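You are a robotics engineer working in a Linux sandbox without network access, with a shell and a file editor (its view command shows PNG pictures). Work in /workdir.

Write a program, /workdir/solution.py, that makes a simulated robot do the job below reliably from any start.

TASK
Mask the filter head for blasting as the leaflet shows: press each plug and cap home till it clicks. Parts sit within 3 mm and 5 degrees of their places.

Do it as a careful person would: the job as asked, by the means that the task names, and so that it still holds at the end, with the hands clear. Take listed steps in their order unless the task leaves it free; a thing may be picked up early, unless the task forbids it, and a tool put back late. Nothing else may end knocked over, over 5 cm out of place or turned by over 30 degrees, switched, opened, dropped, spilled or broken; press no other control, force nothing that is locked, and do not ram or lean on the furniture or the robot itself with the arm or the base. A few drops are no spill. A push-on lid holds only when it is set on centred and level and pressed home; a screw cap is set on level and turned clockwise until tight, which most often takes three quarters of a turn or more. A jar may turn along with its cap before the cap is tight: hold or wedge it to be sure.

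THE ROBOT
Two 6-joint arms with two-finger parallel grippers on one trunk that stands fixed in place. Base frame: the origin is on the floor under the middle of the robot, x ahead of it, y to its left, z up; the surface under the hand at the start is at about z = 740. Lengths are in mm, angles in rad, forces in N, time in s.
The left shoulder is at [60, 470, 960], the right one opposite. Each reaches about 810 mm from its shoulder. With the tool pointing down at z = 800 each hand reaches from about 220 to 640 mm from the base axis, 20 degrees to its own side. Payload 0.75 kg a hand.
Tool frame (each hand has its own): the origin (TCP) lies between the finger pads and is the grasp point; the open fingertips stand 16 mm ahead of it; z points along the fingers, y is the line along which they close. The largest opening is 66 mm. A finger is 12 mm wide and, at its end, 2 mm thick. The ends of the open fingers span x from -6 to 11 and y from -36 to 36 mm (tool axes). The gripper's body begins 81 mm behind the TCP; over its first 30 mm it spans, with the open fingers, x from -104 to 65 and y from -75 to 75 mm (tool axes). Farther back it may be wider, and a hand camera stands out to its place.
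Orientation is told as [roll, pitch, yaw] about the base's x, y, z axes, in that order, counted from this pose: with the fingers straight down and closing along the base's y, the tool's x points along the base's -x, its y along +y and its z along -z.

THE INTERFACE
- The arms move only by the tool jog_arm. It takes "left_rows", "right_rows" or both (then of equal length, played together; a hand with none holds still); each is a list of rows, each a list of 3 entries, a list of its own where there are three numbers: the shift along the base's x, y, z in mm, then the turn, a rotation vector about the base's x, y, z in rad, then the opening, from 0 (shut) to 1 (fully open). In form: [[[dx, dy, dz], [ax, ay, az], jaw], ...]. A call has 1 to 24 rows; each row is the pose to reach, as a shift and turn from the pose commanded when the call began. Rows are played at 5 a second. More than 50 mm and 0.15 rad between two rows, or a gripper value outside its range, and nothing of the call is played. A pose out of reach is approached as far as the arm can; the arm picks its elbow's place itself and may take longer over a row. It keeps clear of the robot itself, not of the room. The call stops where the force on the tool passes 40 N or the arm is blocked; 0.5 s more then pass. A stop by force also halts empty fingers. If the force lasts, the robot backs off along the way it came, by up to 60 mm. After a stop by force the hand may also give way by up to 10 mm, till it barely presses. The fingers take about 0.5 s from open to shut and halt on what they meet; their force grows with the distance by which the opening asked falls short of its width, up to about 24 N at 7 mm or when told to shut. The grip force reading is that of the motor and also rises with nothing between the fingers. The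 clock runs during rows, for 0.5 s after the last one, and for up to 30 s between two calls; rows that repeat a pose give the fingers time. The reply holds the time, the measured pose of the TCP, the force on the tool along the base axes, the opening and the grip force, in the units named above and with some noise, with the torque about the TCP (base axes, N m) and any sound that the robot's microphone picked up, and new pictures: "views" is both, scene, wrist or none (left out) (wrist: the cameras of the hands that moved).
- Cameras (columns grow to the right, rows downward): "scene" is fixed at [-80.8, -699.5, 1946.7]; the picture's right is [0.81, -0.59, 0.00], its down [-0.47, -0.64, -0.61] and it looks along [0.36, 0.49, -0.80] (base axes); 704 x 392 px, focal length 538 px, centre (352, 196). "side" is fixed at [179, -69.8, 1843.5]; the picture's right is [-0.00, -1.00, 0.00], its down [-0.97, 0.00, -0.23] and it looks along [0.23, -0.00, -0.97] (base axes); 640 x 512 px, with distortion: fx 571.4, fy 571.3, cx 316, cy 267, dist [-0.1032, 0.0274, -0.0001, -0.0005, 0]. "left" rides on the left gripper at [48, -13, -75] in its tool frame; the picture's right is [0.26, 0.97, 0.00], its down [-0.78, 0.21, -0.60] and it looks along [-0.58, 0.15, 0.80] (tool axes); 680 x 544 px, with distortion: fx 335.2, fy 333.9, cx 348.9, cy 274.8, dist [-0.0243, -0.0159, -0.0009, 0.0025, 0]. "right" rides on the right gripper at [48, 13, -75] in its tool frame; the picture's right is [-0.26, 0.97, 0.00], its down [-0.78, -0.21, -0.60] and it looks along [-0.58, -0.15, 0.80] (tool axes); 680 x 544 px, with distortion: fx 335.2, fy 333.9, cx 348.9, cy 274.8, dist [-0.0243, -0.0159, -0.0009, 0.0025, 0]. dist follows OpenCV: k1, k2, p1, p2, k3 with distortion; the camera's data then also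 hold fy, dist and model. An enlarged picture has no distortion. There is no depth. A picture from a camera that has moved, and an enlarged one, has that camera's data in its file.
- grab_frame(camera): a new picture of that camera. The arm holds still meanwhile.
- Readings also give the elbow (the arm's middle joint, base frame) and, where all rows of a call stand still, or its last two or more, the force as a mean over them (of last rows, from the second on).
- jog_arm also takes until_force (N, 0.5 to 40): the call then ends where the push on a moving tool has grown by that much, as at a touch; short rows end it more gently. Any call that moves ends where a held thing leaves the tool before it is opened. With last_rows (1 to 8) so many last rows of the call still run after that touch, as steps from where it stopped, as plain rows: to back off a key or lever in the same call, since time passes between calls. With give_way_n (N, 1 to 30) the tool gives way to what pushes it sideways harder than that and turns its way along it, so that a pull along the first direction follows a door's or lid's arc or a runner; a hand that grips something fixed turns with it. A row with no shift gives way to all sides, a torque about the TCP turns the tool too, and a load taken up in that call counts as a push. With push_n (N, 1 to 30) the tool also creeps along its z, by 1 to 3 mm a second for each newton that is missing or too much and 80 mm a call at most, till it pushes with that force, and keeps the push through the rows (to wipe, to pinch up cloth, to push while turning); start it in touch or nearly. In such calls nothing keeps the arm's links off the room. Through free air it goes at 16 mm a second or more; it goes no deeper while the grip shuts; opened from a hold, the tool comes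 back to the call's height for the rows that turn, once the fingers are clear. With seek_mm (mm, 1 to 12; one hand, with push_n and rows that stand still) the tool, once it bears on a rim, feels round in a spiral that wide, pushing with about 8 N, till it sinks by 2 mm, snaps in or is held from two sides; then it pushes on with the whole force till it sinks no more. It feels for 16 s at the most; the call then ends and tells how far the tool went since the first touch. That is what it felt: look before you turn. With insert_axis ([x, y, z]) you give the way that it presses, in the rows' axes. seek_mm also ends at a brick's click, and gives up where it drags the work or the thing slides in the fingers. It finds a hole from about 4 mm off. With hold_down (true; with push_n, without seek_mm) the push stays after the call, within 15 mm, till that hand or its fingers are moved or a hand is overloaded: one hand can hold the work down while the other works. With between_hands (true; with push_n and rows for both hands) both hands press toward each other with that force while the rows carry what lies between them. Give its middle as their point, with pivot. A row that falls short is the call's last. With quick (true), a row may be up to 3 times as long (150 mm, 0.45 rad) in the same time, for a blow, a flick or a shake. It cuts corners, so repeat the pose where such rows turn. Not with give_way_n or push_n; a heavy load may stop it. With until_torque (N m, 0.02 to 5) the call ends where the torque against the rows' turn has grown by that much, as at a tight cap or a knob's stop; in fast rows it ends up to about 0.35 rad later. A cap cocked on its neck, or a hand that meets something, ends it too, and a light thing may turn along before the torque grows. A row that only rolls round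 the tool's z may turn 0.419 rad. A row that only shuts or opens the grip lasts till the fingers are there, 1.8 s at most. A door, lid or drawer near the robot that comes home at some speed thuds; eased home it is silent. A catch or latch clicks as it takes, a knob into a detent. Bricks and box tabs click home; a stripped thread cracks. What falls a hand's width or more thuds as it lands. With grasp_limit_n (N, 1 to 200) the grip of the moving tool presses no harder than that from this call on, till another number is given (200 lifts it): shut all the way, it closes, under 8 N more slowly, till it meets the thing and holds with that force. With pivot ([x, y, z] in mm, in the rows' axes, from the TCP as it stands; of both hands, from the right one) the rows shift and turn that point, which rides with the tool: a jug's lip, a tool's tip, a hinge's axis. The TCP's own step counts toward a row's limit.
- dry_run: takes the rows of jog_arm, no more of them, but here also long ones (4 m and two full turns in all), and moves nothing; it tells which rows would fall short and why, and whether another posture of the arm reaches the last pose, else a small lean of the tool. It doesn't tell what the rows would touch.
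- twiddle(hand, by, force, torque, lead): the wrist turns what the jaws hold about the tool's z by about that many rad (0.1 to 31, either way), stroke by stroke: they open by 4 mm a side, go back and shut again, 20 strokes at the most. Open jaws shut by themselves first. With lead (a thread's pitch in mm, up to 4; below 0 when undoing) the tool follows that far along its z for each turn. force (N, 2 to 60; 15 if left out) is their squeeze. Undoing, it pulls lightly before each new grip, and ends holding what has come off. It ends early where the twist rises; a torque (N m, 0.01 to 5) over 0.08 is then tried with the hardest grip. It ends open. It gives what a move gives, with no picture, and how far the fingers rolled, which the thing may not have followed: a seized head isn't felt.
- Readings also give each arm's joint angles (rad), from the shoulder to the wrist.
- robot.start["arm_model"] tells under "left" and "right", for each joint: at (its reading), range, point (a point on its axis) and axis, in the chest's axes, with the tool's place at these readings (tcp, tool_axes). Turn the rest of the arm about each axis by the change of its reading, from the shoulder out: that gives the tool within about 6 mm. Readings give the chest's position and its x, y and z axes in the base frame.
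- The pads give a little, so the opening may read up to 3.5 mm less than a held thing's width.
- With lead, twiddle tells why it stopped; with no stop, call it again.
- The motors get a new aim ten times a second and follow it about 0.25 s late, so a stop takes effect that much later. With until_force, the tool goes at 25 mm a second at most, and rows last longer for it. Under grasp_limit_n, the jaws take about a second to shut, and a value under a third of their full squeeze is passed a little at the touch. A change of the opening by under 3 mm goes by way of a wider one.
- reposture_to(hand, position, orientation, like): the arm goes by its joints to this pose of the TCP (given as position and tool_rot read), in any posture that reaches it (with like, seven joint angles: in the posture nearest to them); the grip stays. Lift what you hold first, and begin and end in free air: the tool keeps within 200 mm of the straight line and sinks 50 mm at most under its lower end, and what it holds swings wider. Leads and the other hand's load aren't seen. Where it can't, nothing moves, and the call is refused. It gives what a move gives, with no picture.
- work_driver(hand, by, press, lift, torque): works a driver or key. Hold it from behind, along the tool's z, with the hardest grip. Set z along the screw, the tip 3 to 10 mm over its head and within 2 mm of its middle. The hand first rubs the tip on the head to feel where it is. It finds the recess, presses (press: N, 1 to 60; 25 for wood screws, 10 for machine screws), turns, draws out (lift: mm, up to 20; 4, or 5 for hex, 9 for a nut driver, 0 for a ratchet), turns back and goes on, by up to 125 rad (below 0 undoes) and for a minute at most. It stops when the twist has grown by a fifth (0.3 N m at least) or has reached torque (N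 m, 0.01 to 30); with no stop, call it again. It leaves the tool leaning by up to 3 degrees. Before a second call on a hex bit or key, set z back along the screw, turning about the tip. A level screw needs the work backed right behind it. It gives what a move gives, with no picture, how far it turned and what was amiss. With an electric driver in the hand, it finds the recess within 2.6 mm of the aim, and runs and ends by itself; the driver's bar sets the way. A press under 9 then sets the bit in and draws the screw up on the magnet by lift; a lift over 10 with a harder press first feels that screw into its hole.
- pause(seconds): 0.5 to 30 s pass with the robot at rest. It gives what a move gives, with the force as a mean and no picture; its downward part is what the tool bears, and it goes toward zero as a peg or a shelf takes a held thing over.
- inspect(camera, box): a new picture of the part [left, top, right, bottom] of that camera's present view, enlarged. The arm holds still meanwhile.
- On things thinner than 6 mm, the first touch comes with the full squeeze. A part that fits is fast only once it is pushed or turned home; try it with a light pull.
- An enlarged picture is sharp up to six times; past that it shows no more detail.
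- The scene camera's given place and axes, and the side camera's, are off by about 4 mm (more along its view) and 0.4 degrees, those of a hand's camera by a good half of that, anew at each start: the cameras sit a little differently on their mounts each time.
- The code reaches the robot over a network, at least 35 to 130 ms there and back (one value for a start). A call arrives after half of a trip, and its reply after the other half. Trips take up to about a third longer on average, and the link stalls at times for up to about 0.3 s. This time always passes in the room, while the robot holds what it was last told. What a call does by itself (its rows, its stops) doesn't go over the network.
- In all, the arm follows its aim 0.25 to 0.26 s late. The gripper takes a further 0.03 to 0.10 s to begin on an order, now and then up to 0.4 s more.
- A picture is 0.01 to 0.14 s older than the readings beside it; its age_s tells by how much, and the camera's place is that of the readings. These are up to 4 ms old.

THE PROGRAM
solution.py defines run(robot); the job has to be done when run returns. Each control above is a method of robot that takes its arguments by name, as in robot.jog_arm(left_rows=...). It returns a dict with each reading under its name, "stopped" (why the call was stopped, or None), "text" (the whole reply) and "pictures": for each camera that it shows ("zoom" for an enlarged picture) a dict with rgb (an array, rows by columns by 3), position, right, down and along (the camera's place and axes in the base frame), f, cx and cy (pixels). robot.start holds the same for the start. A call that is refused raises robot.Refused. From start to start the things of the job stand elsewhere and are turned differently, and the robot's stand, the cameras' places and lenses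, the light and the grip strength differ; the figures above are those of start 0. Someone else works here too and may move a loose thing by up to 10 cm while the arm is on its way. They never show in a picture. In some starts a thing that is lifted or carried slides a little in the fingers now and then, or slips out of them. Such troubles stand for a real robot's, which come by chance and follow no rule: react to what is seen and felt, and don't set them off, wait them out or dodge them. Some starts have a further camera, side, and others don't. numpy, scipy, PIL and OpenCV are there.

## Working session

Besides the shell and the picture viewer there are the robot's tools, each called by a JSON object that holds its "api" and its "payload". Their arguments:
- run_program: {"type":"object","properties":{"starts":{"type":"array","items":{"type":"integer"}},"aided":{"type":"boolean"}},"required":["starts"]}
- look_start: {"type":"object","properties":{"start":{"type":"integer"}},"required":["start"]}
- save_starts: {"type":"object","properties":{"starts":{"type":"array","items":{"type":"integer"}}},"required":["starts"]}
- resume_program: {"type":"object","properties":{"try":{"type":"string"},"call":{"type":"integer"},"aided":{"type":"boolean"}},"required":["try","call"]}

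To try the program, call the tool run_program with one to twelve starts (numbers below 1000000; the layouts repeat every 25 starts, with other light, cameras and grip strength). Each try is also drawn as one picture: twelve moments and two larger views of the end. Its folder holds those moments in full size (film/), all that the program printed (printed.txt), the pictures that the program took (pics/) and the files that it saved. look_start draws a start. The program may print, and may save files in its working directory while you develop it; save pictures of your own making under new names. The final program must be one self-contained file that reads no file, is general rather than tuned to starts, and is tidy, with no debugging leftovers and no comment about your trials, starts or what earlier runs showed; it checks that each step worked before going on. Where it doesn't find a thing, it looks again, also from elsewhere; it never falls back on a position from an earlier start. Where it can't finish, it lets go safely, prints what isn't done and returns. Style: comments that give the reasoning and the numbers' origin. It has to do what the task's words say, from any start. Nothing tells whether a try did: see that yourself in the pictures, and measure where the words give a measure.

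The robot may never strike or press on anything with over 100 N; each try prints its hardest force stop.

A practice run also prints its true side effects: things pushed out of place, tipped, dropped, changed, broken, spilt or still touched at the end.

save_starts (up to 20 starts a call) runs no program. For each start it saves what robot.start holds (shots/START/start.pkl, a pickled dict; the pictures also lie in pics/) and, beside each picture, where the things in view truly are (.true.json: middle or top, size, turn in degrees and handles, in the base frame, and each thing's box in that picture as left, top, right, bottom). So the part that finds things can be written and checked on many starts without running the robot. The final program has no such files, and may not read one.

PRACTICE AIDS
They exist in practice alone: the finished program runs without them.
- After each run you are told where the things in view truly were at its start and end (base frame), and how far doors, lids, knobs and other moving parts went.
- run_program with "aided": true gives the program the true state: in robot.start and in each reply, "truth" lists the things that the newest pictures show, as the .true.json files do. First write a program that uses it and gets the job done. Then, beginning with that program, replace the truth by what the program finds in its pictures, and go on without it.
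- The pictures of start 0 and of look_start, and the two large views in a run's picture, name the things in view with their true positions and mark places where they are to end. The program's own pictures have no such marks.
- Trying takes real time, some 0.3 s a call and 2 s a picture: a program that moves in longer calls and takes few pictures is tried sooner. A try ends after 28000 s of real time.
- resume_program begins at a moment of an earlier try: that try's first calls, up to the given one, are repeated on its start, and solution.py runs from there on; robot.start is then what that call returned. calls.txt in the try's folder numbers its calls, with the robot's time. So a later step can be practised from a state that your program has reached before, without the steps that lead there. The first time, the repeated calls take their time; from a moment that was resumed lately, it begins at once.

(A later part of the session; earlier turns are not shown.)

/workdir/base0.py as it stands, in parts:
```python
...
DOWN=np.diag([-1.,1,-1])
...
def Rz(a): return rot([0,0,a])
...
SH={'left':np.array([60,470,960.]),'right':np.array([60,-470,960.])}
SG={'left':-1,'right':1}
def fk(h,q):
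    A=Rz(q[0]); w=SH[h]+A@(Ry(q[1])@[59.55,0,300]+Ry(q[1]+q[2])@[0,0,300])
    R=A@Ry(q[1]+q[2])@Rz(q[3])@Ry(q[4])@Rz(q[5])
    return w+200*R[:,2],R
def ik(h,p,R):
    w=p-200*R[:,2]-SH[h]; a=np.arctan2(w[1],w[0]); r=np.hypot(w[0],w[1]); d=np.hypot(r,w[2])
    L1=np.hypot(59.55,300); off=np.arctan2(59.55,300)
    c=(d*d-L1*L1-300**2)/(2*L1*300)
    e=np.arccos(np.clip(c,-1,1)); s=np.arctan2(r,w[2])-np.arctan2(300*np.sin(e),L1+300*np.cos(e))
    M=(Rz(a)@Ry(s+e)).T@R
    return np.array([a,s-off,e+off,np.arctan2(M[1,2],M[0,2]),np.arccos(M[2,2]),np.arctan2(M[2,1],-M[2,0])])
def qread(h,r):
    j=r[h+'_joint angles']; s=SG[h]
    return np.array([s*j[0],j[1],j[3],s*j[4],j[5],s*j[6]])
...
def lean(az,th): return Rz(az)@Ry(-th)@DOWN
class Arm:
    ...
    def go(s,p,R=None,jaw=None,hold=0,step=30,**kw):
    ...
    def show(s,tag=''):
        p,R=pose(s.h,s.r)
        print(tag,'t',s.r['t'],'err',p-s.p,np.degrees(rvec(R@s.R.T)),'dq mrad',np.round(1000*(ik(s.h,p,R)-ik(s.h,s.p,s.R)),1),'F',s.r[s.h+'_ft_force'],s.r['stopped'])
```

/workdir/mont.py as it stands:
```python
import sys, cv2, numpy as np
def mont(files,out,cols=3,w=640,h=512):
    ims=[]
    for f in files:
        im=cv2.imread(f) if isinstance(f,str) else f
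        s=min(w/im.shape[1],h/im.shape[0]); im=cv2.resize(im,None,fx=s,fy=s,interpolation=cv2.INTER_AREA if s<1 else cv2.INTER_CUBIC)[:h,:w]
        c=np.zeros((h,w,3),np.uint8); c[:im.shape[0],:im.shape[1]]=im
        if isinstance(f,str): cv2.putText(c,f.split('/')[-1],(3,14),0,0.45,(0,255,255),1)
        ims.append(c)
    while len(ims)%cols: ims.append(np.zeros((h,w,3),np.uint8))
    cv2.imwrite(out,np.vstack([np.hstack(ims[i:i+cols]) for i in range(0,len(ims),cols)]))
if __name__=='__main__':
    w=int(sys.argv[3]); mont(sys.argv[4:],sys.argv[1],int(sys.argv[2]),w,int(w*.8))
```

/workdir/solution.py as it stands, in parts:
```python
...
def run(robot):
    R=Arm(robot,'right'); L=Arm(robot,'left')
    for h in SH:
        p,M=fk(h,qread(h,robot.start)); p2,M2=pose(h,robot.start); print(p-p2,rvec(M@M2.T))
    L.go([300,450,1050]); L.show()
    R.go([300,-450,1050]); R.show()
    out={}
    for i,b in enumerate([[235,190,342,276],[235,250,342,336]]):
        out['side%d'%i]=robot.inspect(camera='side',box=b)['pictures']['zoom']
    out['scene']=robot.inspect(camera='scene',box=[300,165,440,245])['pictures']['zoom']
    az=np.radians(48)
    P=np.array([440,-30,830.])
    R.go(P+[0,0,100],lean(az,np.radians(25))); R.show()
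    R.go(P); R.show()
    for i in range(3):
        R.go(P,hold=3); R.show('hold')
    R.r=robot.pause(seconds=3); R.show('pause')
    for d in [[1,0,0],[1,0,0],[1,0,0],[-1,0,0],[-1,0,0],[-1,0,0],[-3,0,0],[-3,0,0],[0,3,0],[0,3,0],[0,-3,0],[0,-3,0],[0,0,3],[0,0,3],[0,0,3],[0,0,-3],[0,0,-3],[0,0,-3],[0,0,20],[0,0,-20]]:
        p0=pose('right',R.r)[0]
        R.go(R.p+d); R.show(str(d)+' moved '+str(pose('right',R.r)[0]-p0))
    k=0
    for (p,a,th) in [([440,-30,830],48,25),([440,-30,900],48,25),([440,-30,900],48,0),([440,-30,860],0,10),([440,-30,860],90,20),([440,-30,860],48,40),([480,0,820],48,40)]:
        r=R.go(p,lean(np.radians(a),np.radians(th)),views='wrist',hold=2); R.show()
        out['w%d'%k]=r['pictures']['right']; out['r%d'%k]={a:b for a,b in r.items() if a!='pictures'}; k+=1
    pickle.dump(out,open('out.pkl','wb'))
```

```bash
cd /workdir; head -22 runs/005_start0/printed.txt | cut -c1-170; ls runs/005_start0 runs/005_start0/pics; cd runs/005_start0/pics;  python3 /workdir/mont.py /workdir/v/m.png 3 520 001_zoom.png 003_zoom.png 032_right.png 033_right.png 037_right.png 038_right.png
```

```text
[-0.37 -0.03  0.01] [ 0.  0. -0.]
[-0.62 -0.03 -0.09] [0. 0. 0.]
 t 2.8 err [ 1.2 -3.   4. ] [-0.97  0.12  0.01] dq mrad [  2.2   4.8 -17.4 -17.1  12.9   2.6] F [5.5, -0.9, 1.0] None
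 t 5.5 err [-0.2  1.5  4.3] [ 0.92  0.4  -0.18] dq mrad [ -7.4   3.1 -16.9  16.5  19.3  -4.9] F [5.6, 1.6, 3.4] None
 t 9.4 err [-2.7 -6.9 -5.9] [-0.36  1.67 -0.05] dq mrad [-11.4  -5.6  23.1  26.6   6.4 -19. ] F [-7.3, -8.0, -1.3] None
 t 10.7 err [-0.5 -3.5  2.2] [0.4 0.9 0.1] dq mrad [-10.2 -10.8  10.4  33.8   5.4 -31.2] F [1.8, 1.2, 2.8] None
hold t 12.1 err [-0.5 -3.4  1.7] [0.4 0.9 0.1] dq mrad [-10.1  -9.7  10.2  33.7   4.4 -31.1] F [0.7, 0.8, 2.5] None
hold t 13.4 err [-0.7 -3.5  1.3] [0.4 0.9 0.1] dq mrad [ -9.9  -9.6  11.7  33.6   2.9 -30.9] F [0.7, 0.7, 2.9] None
hold t 14.7 err [-0.9 -3.6  0.9] [0.36 0.94 0.1 ] dq mrad [ -9.7  -9.2  12.   33.6   3.1 -30.6] F [0.3, 0.8, 2.8] None
pause t 18.3 err [-1.4 -3.9 -0.1] [0.27 1.01 0.1 ] dq mrad [ -9.4  -8.4  13.6  33.4   2.7 -30.2] F [0.2, 1.1, 2.6] None
[1, 0, 0] moved [-0.2  0.1 -0.2] t 19.0 err [-2.6 -3.8 -0.3] [0.27 1.01 0.22] dq mrad [ -7.7 -10.2  17.8  33.6   0.3 -30.7] F [-1.3, -1.2, 2.7] None
[1, 0, 0] moved [-0.2 -0.2 -1.3] t 19.7 err [-3.8 -4.  -1.6] [0.1  1.17 0.33] dq mrad [ -6.5  -9.2  19.6  34.1   1.6 -31.7] F [-4.4, -4.1, 1.2] None
[1, 0, 0] moved [-0.6 -0.3 -1.4] t 20.5 err [-5.4 -4.3 -3. ] [-0.02  1.21  0.42] dq mrad [ -4.5  -9.8  25.6  32.4  -1.7 -30.3] F [-6.0, -6.1, 1.2] None
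[-1, 0, 0] moved [0.1 0.  0. ] t 21.2 err [-4.3 -4.3 -3. ] [-0.02  1.21  0.42] dq mrad [ -6.1  -7.6  21.4  33.6   0.3 -32.8] F [-3.9, -4.3, 1.1] None
[-1, 0, 0] moved [0.  0.1 0. ] t 21.9 err [-3.3 -4.2 -3. ] [-0.02  1.21  0.42] dq mrad [ -7.5  -5.4  17.2  34.6   2.3 -34.9] F [-3.4, -4.5, 1.2] None
[-1, 0, 0] moved [0. 0. 0.] t 22.7 err [-2.3 -4.2 -3. ] [-0.02  1.21  0.42] dq mrad [ -9.   -3.4  13.4  35.8   4.  -37.2] F [0.2, -0.3, 1.6] None
[-3, 0, 0] moved [-0.4 -0.8 -1.6] t 23.4 err [ 0.3 -5.  -4.6] [-0.13  1.17  0.43] dq mrad [-13.5   3.1   6.9  36.5   5.  -42.8] F [5.1, 4.5, -0.1] None
[-3, 0, 0] moved [-3.8  0.2 -2.7] t 24.2 err [-0.5 -4.8 -7.3] [-0.34  1.28  0.46] dq mrad [-11.8   8.3   6.2  34.9   4.3 -40.9] F [5.8, 5.3, 0.2] None
[0, 3, 0] moved [-0.9  0.5 -0.2] t 24.9 err [-1.4 -7.3 -7.5] [-0.46  1.4   0.46] dq mrad [-13.7   2.3  17.4  36.1   2.  -43.5] F [-0.4, -2.1, 0.5] None
[0, 3, 0] moved [-0.9  2.8  2.2] t 25.6 err [-2.3 -7.5 -5.3] [-0.42  1.36  0.46] dq mrad [-12.5  -4.4  21.9  35.1   3.1 -41.4] F [-5.4, -8.7, 0.7] None
[0, -3, 0] moved [0.3 0.4 0.3] t 26.4 err [-2.  -4.1 -5. ] [-0.25  1.21  0.46] dq mrad [ -8.5   2.    9.8  32.3   4.8 -35.7] F [3.1, 2.3, -0.8] None
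[0, -3, 0] moved [-2.1 -1.9 -3.2] t 27.1 err [-4.1 -3.  -8.2] [-0.39  1.48  0.51] dq mrad [ -4.7   8.2   9.   33.5   4.5 -33.3] F [5.6, 6.4, -1.3] None
runs/005_start0:
calls.txt
film
film.png
out.pkl
pics
printed.txt
solution.py

runs/005_start0/pics:
000_left.json
000_left.png
000_right.json
000_right.png
000_scene.json
000_scene.png
000_side.json
000_side.png
004_zoom.json
004_zoom.png
005_zoom.json
005_zoom.png
006_zoom.json
006_zoom.png
037_right.json
037_right.png
039_right.json
039_right.png
040_right.json
040_right.png
041_right.json
041_right.png
043_right.json
043_right.png
044_right.json
044_right.png
046_right.json
046_right.png[ WARN:0@0.008] global loadsave.cpp:275 findDecoder imread_('001_zoom.png'): can't open/read file: check file path/integrity
Traceback (most recent call last):
  File "/workdir/mont.py", line 13, in <module>
    w=int(sys.argv[3]); mont(sys.argv[4:],sys.argv[1],int(sys.argv[2]),w,int(w*.8))
                        ~~~~^^^^^^^^^^^^^^^^^^^^^^^^^^^^^^^^^^^^^^^^^^^^^^^^^^^^^^^
  File "/workdir/mont.py", line 6, in mont
    s=min(w/im.shape[1],h/im.shape[0]); im=cv2.resize(im,None,fx=s,fy=s,interpolation=cv2.INTER_AREA if s<1 else cv2.INTER_CUBIC)[:h,:w]
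            ^^^^^^^^
AttributeError: 'NoneType' object has no attribute 'shape'
```

View /workdir/v/m.png

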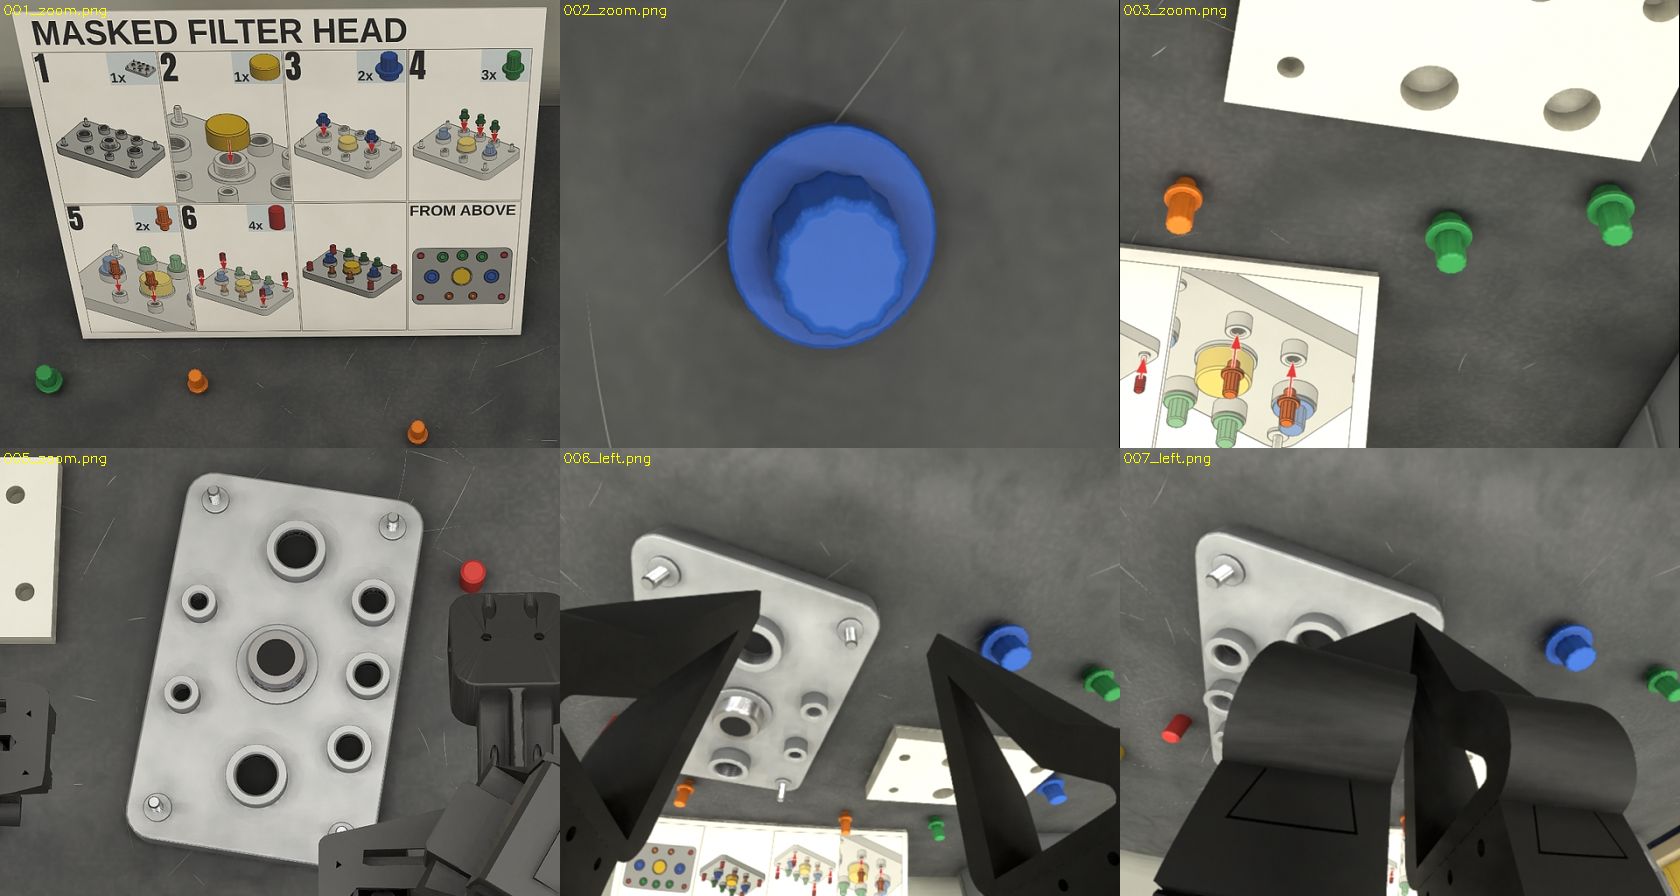

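```bash
cd /workdir/runs/005_start0/pics;  python3 /workdir/mont.py /workdir/v/m.png 3 520 004_zoom.png 006_zoom.png 037_right.png 039_right.png 044_right.png 046_right.png
```

```text
(no output)
```

View /workdir/v/m.png

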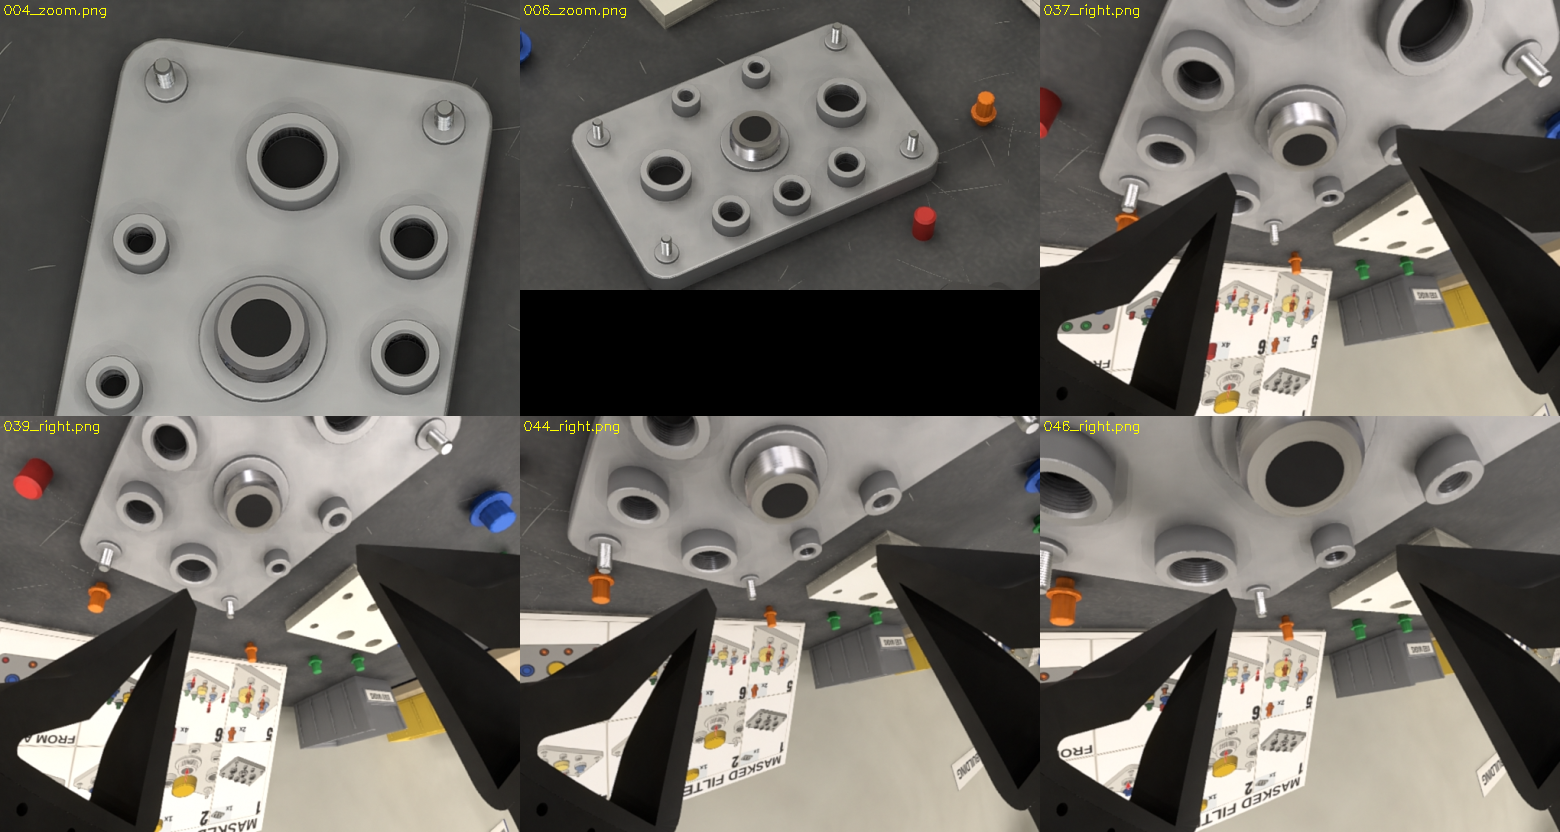

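```bash
cd /workdir; cat base0.py > solution.py; cat >> solution.py <<'E'
def run(robot):
    R=Arm(robot,'right'); L=Arm(robot,'left')
    print(robot.dry_run(right_rows=[[[0,0,0],[0,0,0],1]]))
    print(robot.dry_run(right_rows=[[[300,300,0],[0,0,0],1]]))
    log=[]
    def rec(A,tag):
        log.append((A.h,tag,A.p.copy(),A.R.copy(),{a:b for a,b in A.r.items() if a not in('pictures','truth','text')}))
    for A,y in ((L,400),(R,-400)):
        A.r=robot.reposture_to(hand=A.h,position=[350,y,1030],orientation=[0,0,0]); A.p=np.array([350,y,1030.]); A.R=DOWN.copy(); A.show('rep'); rec(A,'rep')
        A.go(A.p,hold=2); A.show('still'); rec(A,'still')
    print(R.r['text'])
    rng=np.random.default_rng(0)
    for A in (R,L):
        s=SG[A.h]
        for (rad,th,az) in [(400,5,20),(560,20,40),(720,40,0)]:
            az=np.radians(az)*s
            P=SH[A.h]+[rad*np.cos(az),rad*np.sin(az),-100]
            A.go(P,lean(az,np.radians(th)),hold=2); rec(A,'go')
            q0=ik(A.h,A.p,A.R)
            if A is R:
              for j in range(6):
                for d in [60,0,-10,-20,-25,-30,-33,-36,-39,-42,-45,-60,0,10,20,25,30,33,36,39,0]:
                    q=q0.copy(); q[j]+=d/1000
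                    A.go(*fk(A.h,q),hold=2); rec(A,'j%d'%j)
            for k in range(16):
                q=q0+rng.uniform(.04,.06,6)*rng.choice([-1,1],6)
                A.go(*fk(A.h,q),hold=2); rec(A,'rnd')
        for d in range(0,30,3):
            print(d,np.linalg.norm(A.p+[d,0,0]-200*A.R[:,2]-SH[A.h]),robot.dry_run(**{A.h+'_rows':[[[d,0,0],[0,0,0],1]]})['text'][:100])
        A.go([350,-s*400,1030],DOWN)
    pickle.dump(log,open('out.pkl','wb'))
E
```

```text
(no output)
```

{"api": "run_program", "payload": {"starts": [0]}}

```text
start 0: the program ran to its end; ended at 604 s after 508 calls; force stops 1, the hardest at 48 N; side effects: none; picture: runs/006_start0/film.png
truly, at the start (base frame, mm): filter head middle [455.0, -17.0, 761.0], turned 171.0 degrees; yellow spigot cap middle [586.0, -255.0, 750.0], turned 173.0 degrees; blue masking plug middle [548.0, 365.0, 756.0], turned 63.0 degrees; blue masking plug middle [360.0, 178.0, 756.0], turned -175.0 degrees; green masking plug middle [377.0, 285.0, 756.0], turned -27.0 degrees; green masking plug middle [637.0, 336.0, 756.0], turned -76.0 degrees; green masking plug middle [673.0, 257.0, 756.0], turned 12.0 degrees; orange masking plug middle [619.0, -91.0, 756.0], turned -23.0 degrees; orange masking plug middle [670.0, 116.0, 756.0], turned 106.0 degrees; red stud cap middle [517.0, -142.0, 752.0], turned 88.0 degrees; red stud cap middle [470.0, -519.0, 752.0], turned 52.0 degrees; red stud cap middle [555.0, -418.0, 752.0], turned -112.0 degrees; red stud cap middle [417.0, -260.0, 752.0], turned -158.0 degrees; plug block middle [536.0, 232.0, 749.0], turned -90.0 degrees
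truly, at the end (base frame, mm): filter head middle [455.0, -17.0, 761.0], turned 171.0 degrees; yellow spigot cap middle [586.0, -255.0, 750.0], turned 173.0 degrees; blue masking plug middle [548.0, 365.0, 756.0], turned 63.0 degrees; blue masking plug middle [360.0, 178.0, 756.0], turned -175.0 degrees; green masking plug middle [377.0, 285.0, 756.0], turned -27.0 degrees; green masking plug middle [637.0, 336.0, 756.0], turned -76.0 degrees; green masking plug middle [673.0, 257.0, 756.0], turned 12.0 degrees; orange masking plug middle [619.0, -91.0, 756.0], turned -23.0 degrees; orange masking plug middle [670.0, 116.0, 756.0], turned 106.0 degrees; red stud cap middle [517.0, -142.0, 752.0], turned 88.0 degrees; red stud cap middle [470.0, -519.0, 752.0], turned 52.0 degrees; red stud cap middle [555.0, -418.0, 752.0], turned -112.0 degrees; red stud cap middle [417.0, -260.0, 752.0], turned -158.0 degrees; plug block middle [536.0, 232.0, 749.0], turned -90.0 degrees
 1.6 -5.6] [-0.4  1.2  0. ] dq mrad [ 5.9 19.9 -1.2 -1.8  3.3  6. ] F [5.1, 3.0, 2.0] None
t: 5.5
left_position: [349.7, 398.6, 1023.8]
left_tool_rot: [0.007, 0.023, 0.0]
left_ft_force: [5.6, -1.8, 2.1]
left_mean force: [5.49, -1.81, 1.6]
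left_wrist_torque: [-0.01, 0.05, 0.06]
left_gripper_width: 66.1
left_gripper_force: 0.1
left_joint angles: [0.243, -0.176, 0.0, 1.888, -0.002, 1.454, 0.241]
left_elbow: [66.8, 468.0, 1263.8]
right_position: [350.6, -398.4, 1024.4]
right_tool_rot: [-0.007, 0.021, 0.0]
right_ft_force: [5.1, 3.0, 2.0]
right_mean force: [6.37, 2.62, 2.15]
right_wrist_torque: [-0.05, 0.05, -0.08]
right_gripper_width: 66.3
right_gripper_force: 0.1
right_joint angles: [0.243, -0.175, 0.0, 1.885, -0.002, 1.454, 0.241]
right_elbow: [64.7, -468.3, 1264.5]
right joints allow a turn about the tool's z of: [2.793, -3.142]
chest position: [-0.0, -0.2, 960.0]
chest axes: [[1.0, 0.0, 0.0], [0.0, 1.0, 0.0], [0.0, 0.0, 1.0]]
0 596.6852100836669 every row is in reach
3 599.6764293671994 every row is in reach
6 602.6677359412876 every row is in reach
9 605.6591285125663 every row is in reach
12 608.6506058130601 right hand would fall short: row 1 (row 1: joint 2 at its end (1 is at the shoulder); short by 5.0 m
15 611.6421665995641 right hand would fall short: row 1 (row 1: joint 2 at its end (1 is at the shoulder); short by 8.0 m
18 614.6338096530428 right hand would fall short: row 1 (row 1: joint 2 at its end (1 is at the shoulder); short by 11.0 
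21 617.6255337780464 right hand would fall short: row 1 (row 1: joint 2 at its end (1 is at the shoulder); short by 14.0 
24 620.617337802144 right hand would fall short: row 1 (row 1: joint 2 at its end (1 is at the shoulder); short by 17.0 
27 623.6092205753731 right hand would fall short: row 1 (row 1: joint 2 at its end (1 is at the shoulder); short by 20.0 
0 590.9108962352162 every row is in reach
3 593.9082031552875 every row is in reach
6 596.9055371336221 every row is in reach
9 599.9028977646414 every row is in reach
12 602.900284650828 every row is in reach
15 605.8976974025279 every row is in reach
18 608.8951356377557 every row is in reach
21 611.8925989820082 left hand would fall short: row 1 (row 1: joint 2 at its end (1 is at the shoulder); short by 6.0 mm
24 614.8900870680811 left hand would fall short: row 1 (row 1: joint 2 at its end (1 is at the shoulder); short by 9.0 mm
27 617.8875995358931 left hand would fall short: row 1 (row 1: joint 2 at its end (1 is at the shoulder); short by 11.0 m
```

```bash
cd /workdir; head -6 runs/006_start0/printed.txt | cut -c1-500; python3 -c "import matplotlib; print(matplotlib.__version__)"; cat > an1.py <<'E'
exec(open('base0.py').read())
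log=pickle.load(open('runs/006_start0/out.pkl','rb'))
last=None
for i,(h,tag,p,R,r) in enumerate(log):
    if r['stopped']: print(i,h,tag,p,r['stopped'],r[h+'_position'],r[h+'_elbow'],r[h+'_joint angles'])
import itertools
for (h,tag),g in itertools.groupby(log,lambda x:(x[0],x[1])):
    g=list(g)
    if tag[0]=='j':
        j=int(tag[1]); c=np.array([ik(h,x[2],x[3])[j] for x in g]); m=np.array([qread(h,x[4])[j] for x in g])
        print(tag,' '.join('%d'%round(v) for v in 1000*(m-c[1])))
print('cmd',[60,0,-10,-20,-25,-30,-33,-36,-39,-42,-45,-60,0,10,20,25,30,33,36,39,0])
E
python3 an1.py
```

```text
{'stopped': None, 'text': 'every row is in reach', 'every row is in reach': '', 'pictures': {}}
{'stopped': None, 'text': 'right hand would fall short: row 1 (row 1: the arm is stretched; short by 303.0 mm and 0.0 rad; no clear posture reaches the last pose from here)', 'right hand would fall short': 'row 1 (row 1: the arm is stretched; short by 303.0 mm and 0.0 rad; no clear posture reaches the last pose from here)', 'pictures': {}}
rep t 1.6 err [ 0.6 -1.7 -6. ] [ 0.4   1.32 -0.  ] dq mrad [-5.9 21.5 -1.4  1.3  3.9 -6. ] F [6.2, -2.0, 0.7] None
still t 2.7 err [-0.1 -1.6 -6.1] [ 0.4   1.32 -0.12] dq mrad [-6.2 19.2  1.3  1.3  3.5 -4.3] F [5.5, -1.5, 1.4] None
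rep t 4.3 err [ 0.7  1.7 -5.5] [-0.4   1.09  0.  ] dq mrad [ 6.5 19.  -0.6 -2.2  1.7  6.7] F [7.0, 2.6, 2.5] None
still t 5.5 err [ 0.6  1.6 -5.6] [-0.4  1.2  0. ] dq mrad [ 5.9 19.9 -1.2 -1.8  3.3  6. ] F [5.1, 3.0, 2.0] None
467 left go [780. 470. 860.] stopped in row 19 (left hand): the force on the tool passed its limit at 48 N (the readings are from after the stop); the commanded pose is now the measured one [759.7, 439.7, 838.1] [350.1, 457.1, 1057.3] [0.045, 1.054, 0.0, 0.7, -0.01, 0.775, 0.03]
j0 58 9 -5 -16 -23 -23 -26 -30 -33 -37 -42 -52 -3 9 12 18 23 26 26 30 4
j1 65 26 18 9 7 -1 -3 -5 -10 -10 -15 -31 9 16 28 30 39 40 42 49 26
j2 56 14 6 -7 -12 -17 -17 -22 -24 -29 -31 -43 -3 9 23 27 34 35 39 41 21
j3 61 2 -5 -14 -30 -30 -30 -33 -37 -42 -42 -56 -5 0 14 19 28 35 35 35 5
j4 57 0 -7 -23 -23 -30 -30 -35 -35 -39 -39 -56 1 1 14 24 26 26 38 38 3
j5 52 5 -2 -21 -21 -21 -21 -21 -42 -42 -42 -59 -10 9 9 30 30 30 30 30 12
j0 59 4 -2 -16 -17 -23 -26 -31 -31 -37 -38 -54 -2 7 14 19 23 26 30 33 5
j1 69 39 27 18 13 10 3 3 1 -3 -6 -24 11 22 32 36 39 39 45 46 39
j2 68 21 3 -9 -11 -14 -14 -23 -26 -32 -33 -51 1 5 17 26 28 28 35 38 8
j3 58 2 -9 -19 -30 -30 -30 -40 -40 -40 -40 -61 -3 2 12 16 26 35 35 37 0
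j4 58 13 -8 -19 -19 -19 -31 -31 -34 -33 -33 -52 2 16 15 27 27 39 39 39 8
j5 52 16 -7 -17 -17 -24 -31 -31 -31 -38 -38 -49 -7 5 12 12 21 21 21 33 9
j0 63 3 -2 -12 -19 -23 -26 -30 -33 -35 -38 -56 3 5 17 21 26 30 31 37 3
j1 74 43 27 27 24 15 13 13 13 13 1 -11 19 26 36 36 45 55 55 55 46
j2 61 16 16 5 -19 -23 -23 -31 -38 -38 -45 -47 -3 12 39 40 35 35 40 40 7
j3 56 -2 -16 -23 -23 -30 -30 -37 -37 -44 -44 -65 -7 7 12 24 24 24 38 38 0
j4 54 3 2 -7 -12 -16 -14 -17 -33 -35 -35 -51 -5 12 24 21 24 44 37 45 14
j5 51 0 -5 -10 -10 -14 -33 -33 -33 -38 -38 -56 -3 5 17 26 26 33 33 33 3
cmd [60, 0, -10, -20, -25, -30, -33, -36, -39, -42, -45, -60, 0, 10, 20, 25, 30, 33, 36, 39, 0]Traceback (most recent call last):
  File "<string>", line 1, in <module>
    import matplotlib; print(matplotlib.__version__)
    ^^^^^^^^^^^^^^^^^
ModuleNotFoundError: No module named 'matplotlib'
```

```bash
cd /workdir
cat >> base0.py <<'E'
class Cam:
    def __init__(s,d):
        s.p=np.array(d['position'],float); R=np.column_stack([d['right'],d['down'],d['along']]); U,_,V=np.linalg.svd(R); s.R=U@V
        s.K=np.array([[d['f'],0,d['cx']],[0,d.get('fy',d['f']),d['cy']],[0,0,1.]]); s.rgb=d['rgb']
        if 'dist' in d: s.rgb=cv2.undistort(d['rgb'],s.K,np.array(d['dist']))
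    def proj(s,P):
        c=(np.asarray(P,float)-s.p)@s.R; return (c/c[...,2:])@s.K.T[:,:2]
    def ray(s,uv):
        uv=np.asarray(uv,float); d=np.concatenate([uv,np.ones(uv.shape[:-1]+(1,))],-1)@np.linalg.inv(s.K).T@s.R.T; return d/np.linalg.norm(d,axis=-1,keepdims=True)
    def hit(s,uv,z):
        d=s.ray(uv); return s.p+d*((z-s.p[2])/d[...,2:])
E
cat > an2.py <<'E'
exec(open('base0.py').read())
o=pickle.load(open('runs/005_start0/out.pkl','rb'))
pts=[]
for k in ['side0','side1']:
    c=Cam(o[k]); g=c.rgb.mean(2)
    cs,_=cv2.findContours((g<90).astype(np.uint8),cv2.RETR_LIST,cv2.CHAIN_APPROX_NONE)
    for x in cs:
        if 300<cv2.contourArea(x)<9000 and x.min()>2 and x[:,0,1].max()<509:
            P=c.hit(x[:,0],770)[:,:2]; e=cv2.fitEllipse(P.astype(np.float32)); 
            if e[1][0]/e[1][1]>.85: pts.append((*e[0],*e[1]))
pts=np.array(pts); big=pts[pts[:,3]>23.5]; print(big); c=big[:,:2].mean(0); d=big[0,:2]-big[-1,:2]; a=np.arctan2(d[1],d[0]); print(c,np.degrees(a))
print(np.column_stack([(pts[:,:2]-c)@Rz(a+np.pi)[:2,:2],pts[:,2:]]))
E
python3 an2.py
cat base0.py > solution.py; cat >> solution.py <<'E'
def run(robot):
    R=Arm(robot,'right'); L=Arm(robot,'left')
    for A,y in ((L,400),(R,-400)):
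        A.r=robot.reposture_to(hand=A.h,position=[330,y,1030],orientation=[0,0,0]); A.p=np.array([330,y,1030.]); A.R=DOWN.copy()
    out={}
    HUE={'b':110,'g':68,'o':13,'r':178,'y':25}
    def shoot(A,name,P,az,th):
        P=np.array(P,float); M=lean(np.radians(az),np.radians(th))
        p=P-M[:,0]*8-M[:,2]*55; p[2]=max(p[2],815)
        A.go([*p[:2],900],M); r=A.go(p,hold=2,views='wrist')
        c=Cam(r['pictures'][A.h]); uv=c.proj(P)
        hsv=cv2.cvtColor(r['pictures'][A.h]['rgb'],cv2.COLOR_RGB2HSV).astype(int)
        m=(abs((hsv[...,0]-HUE[name[0]]+90)%180-90)<(12 if name[0] in 'bg' else 7))&(hsv[...,1]>100)&(hsv[...,2]>50)
        n,lab,st,ce=cv2.connectedComponentsWithStats(m.astype(np.uint8))
        ok=[i for i in range(1,n) if st[i,4]>200]
        if ok:
            i=min(ok,key=lambda i:np.linalg.norm(ce[i]-uv)); x,y,w,h=st[i,:4].tolist()
            out[name]=robot.inspect(camera=A.h,box=[max(0,x-12),max(0,y-12),min(680,x+w+12),min(544,y+h+12)])['pictures']['zoom']
        A.go([*p[:2],900])
    shoot(L,'g_ly0',[369,255,749],-30,5); shoot(L,'g_ly1',[369,255,749],60,5)
    shoot(L,'o_ly0',[429,495,747],0,5); shoot(L,'o_ly1',[429,495,747],-90,5)
    shoot(L,'b40',[371,367,756],-20,42); shoot(L,'b10',[371,367,756],-20,10); shoot(L,'b_t',[563,350,756],-90,20)
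    shoot(L,'g40',[388,153,756],0,42); shoot(L,'g10',[388,153,756],0,10)
    shoot(L,'o40',[604,251,756],-20,42)
    shoot(R,'y40',[439,-176,750],40,42); shoot(R,'y10',[439,-176,750],40,10)
    shoot(R,'r40',[353,-229,752],40,42); shoot(R,'r10',[353,-229,752],40,10)
    pickle.dump(out,open('out.pkl','wb'))
E
```

```text
[[443.36 -75.42  28.05  30.6 ]
 [453.17 -18.71  35.45  38.66]
 [455.39 -17.58  23.87  23.94]
 [490.48 -79.18  27.6   29.23]
 [490.69  31.54  22.08  24.39]
 [525.61 -29.87  38.18  41.2 ]
 [526.78 -29.84  26.08  26.42]
 [380.08  -6.12  25.67  26.39]
 [443.43 -75.35  28.16  30.73]
 [455.37 -18.37  37.3   41.56]
 [455.41 -17.63  23.91  23.97]]
[465.43 -30.59] -101.7784776978482
[[ 63.91  46.83  10.8   11.14]
 [-48.39  12.46  28.05  30.6 ]
 [  9.13  14.43  35.45  38.66]
 [-48.36  11.57  16.77  16.99]
 [ 10.68  12.49  23.87  23.94]
 [-42.45 -34.44  27.6   29.23]
 [ 65.98 -12.04  22.08  24.39]
 [ 66.64 -13.28  11.2   11.89]
 [-42.09 -36.21  16.85  17.38]
 [ 12.99 -58.76  38.18  41.2 ]
 [ 13.26 -59.9   26.08  26.42]
 [-52.41 112.71   6.57   6.75]
 [  6.54  88.55  25.67  26.39]
 [-46.47  60.    16.69  16.98]
 [ 63.88  46.75  10.6   11.08]
 [-48.3   12.4   28.16  30.73]
 [-48.37  11.54  16.75  16.95]
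 [  9.91  12.35  37.3   41.56]
 [ 10.64  12.46  23.91  23.97]]
```

{"api": "run_program", "payload": {"starts": [24], "aided": true}}

```text
start 24: the program ran to its end; ended at 76 s after 58 calls; force stops 0; side effects: none; picture: runs/007_start24/film.png
truly, at the start (base frame, mm): filter head middle [543.0, 19.0, 761.0], turned -72.0 degrees; yellow spigot cap middle [439.0, -176.0, 750.0], turned -127.0 degrees; blue masking plug middle [371.0, 367.0, 756.0], turned 55.0 degrees; blue masking plug middle [563.0, 350.0, 758.0], turned 53.0 degrees; green masking plug middle [388.0, 153.0, 756.0], turned -28.0 degrees; green masking plug middle [369.0, 255.0, 751.0], turned -100.0 degrees; green masking plug middle [620.0, 206.0, 756.0], turned -158.0 degrees; orange masking plug middle [604.0, 251.0, 756.0], turned -179.0 degrees; orange masking plug middle [429.0, 495.0, 749.0], turned 140.0 degrees; red stud cap middle [687.0, -169.0, 752.0], turned 176.0 degrees; red stud cap middle [586.0, -262.0, 752.0], turned 51.0 degrees; red stud cap middle [404.0, -108.0, 752.0], turned 137.0 degrees; red stud cap middle [353.0, -229.0, 752.0], turned 134.0 degrees; plug block middle [486.0, 332.0, 749.0], turned -90.0 degrees
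truly, at the end (base frame, mm): filter head middle [543.0, 19.0, 761.0], turned -72.0 degrees; yellow spigot cap middle [439.0, -176.0, 750.0], turned -127.0 degrees; blue masking plug middle [371.0, 367.0, 756.0], turned 55.0 degrees; blue masking plug middle [563.0, 350.0, 758.0], turned 53.0 degrees; green masking plug middle [388.0, 153.0, 756.0], turned -28.0 degrees; green masking plug middle [369.0, 255.0, 751.0], turned -100.0 degrees; green masking plug middle [620.0, 206.0, 756.0], turned -158.0 degrees; orange masking plug middle [604.0, 251.0, 756.0], turned -179.0 degrees; orange masking plug middle [429.0, 495.0, 749.0], turned 140.0 degrees; red stud cap middle [687.0, -169.0, 752.0], turned 176.0 degrees; red stud cap middle [586.0, -262.0, 752.0], turned 51.0 degrees; red stud cap middle [404.0, -108.0, 752.0], turned 137.0 degrees; red stud cap middle [353.0, -229.0, 752.0], turned 134.0 degrees; plug block middle [486.0, 332.0, 749.0], turned -90.0 degrees; leaflet middle [792.0, 75.0, 873.0], turned -88.0 degrees; parts bin middle [780.0, 600.0, 802.0], turned -90.0 degrees
```

```bash
cd /workdir; python3 - <<'E'
import pickle,cv2
from mont import mont
o=pickle.load(open('runs/007_start24/out.pkl','rb'))
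ims=[]
for k,v in o.items():
    im=v['rgb'][...,::-1].copy(); cv2.putText(im,k+' f%d'%v['f'],(5,25),0,.9,(0,255,255),2); ims.append(im)
mont(ims,'v/m.png',5,380,304)
E
```

```text
(no output)
```

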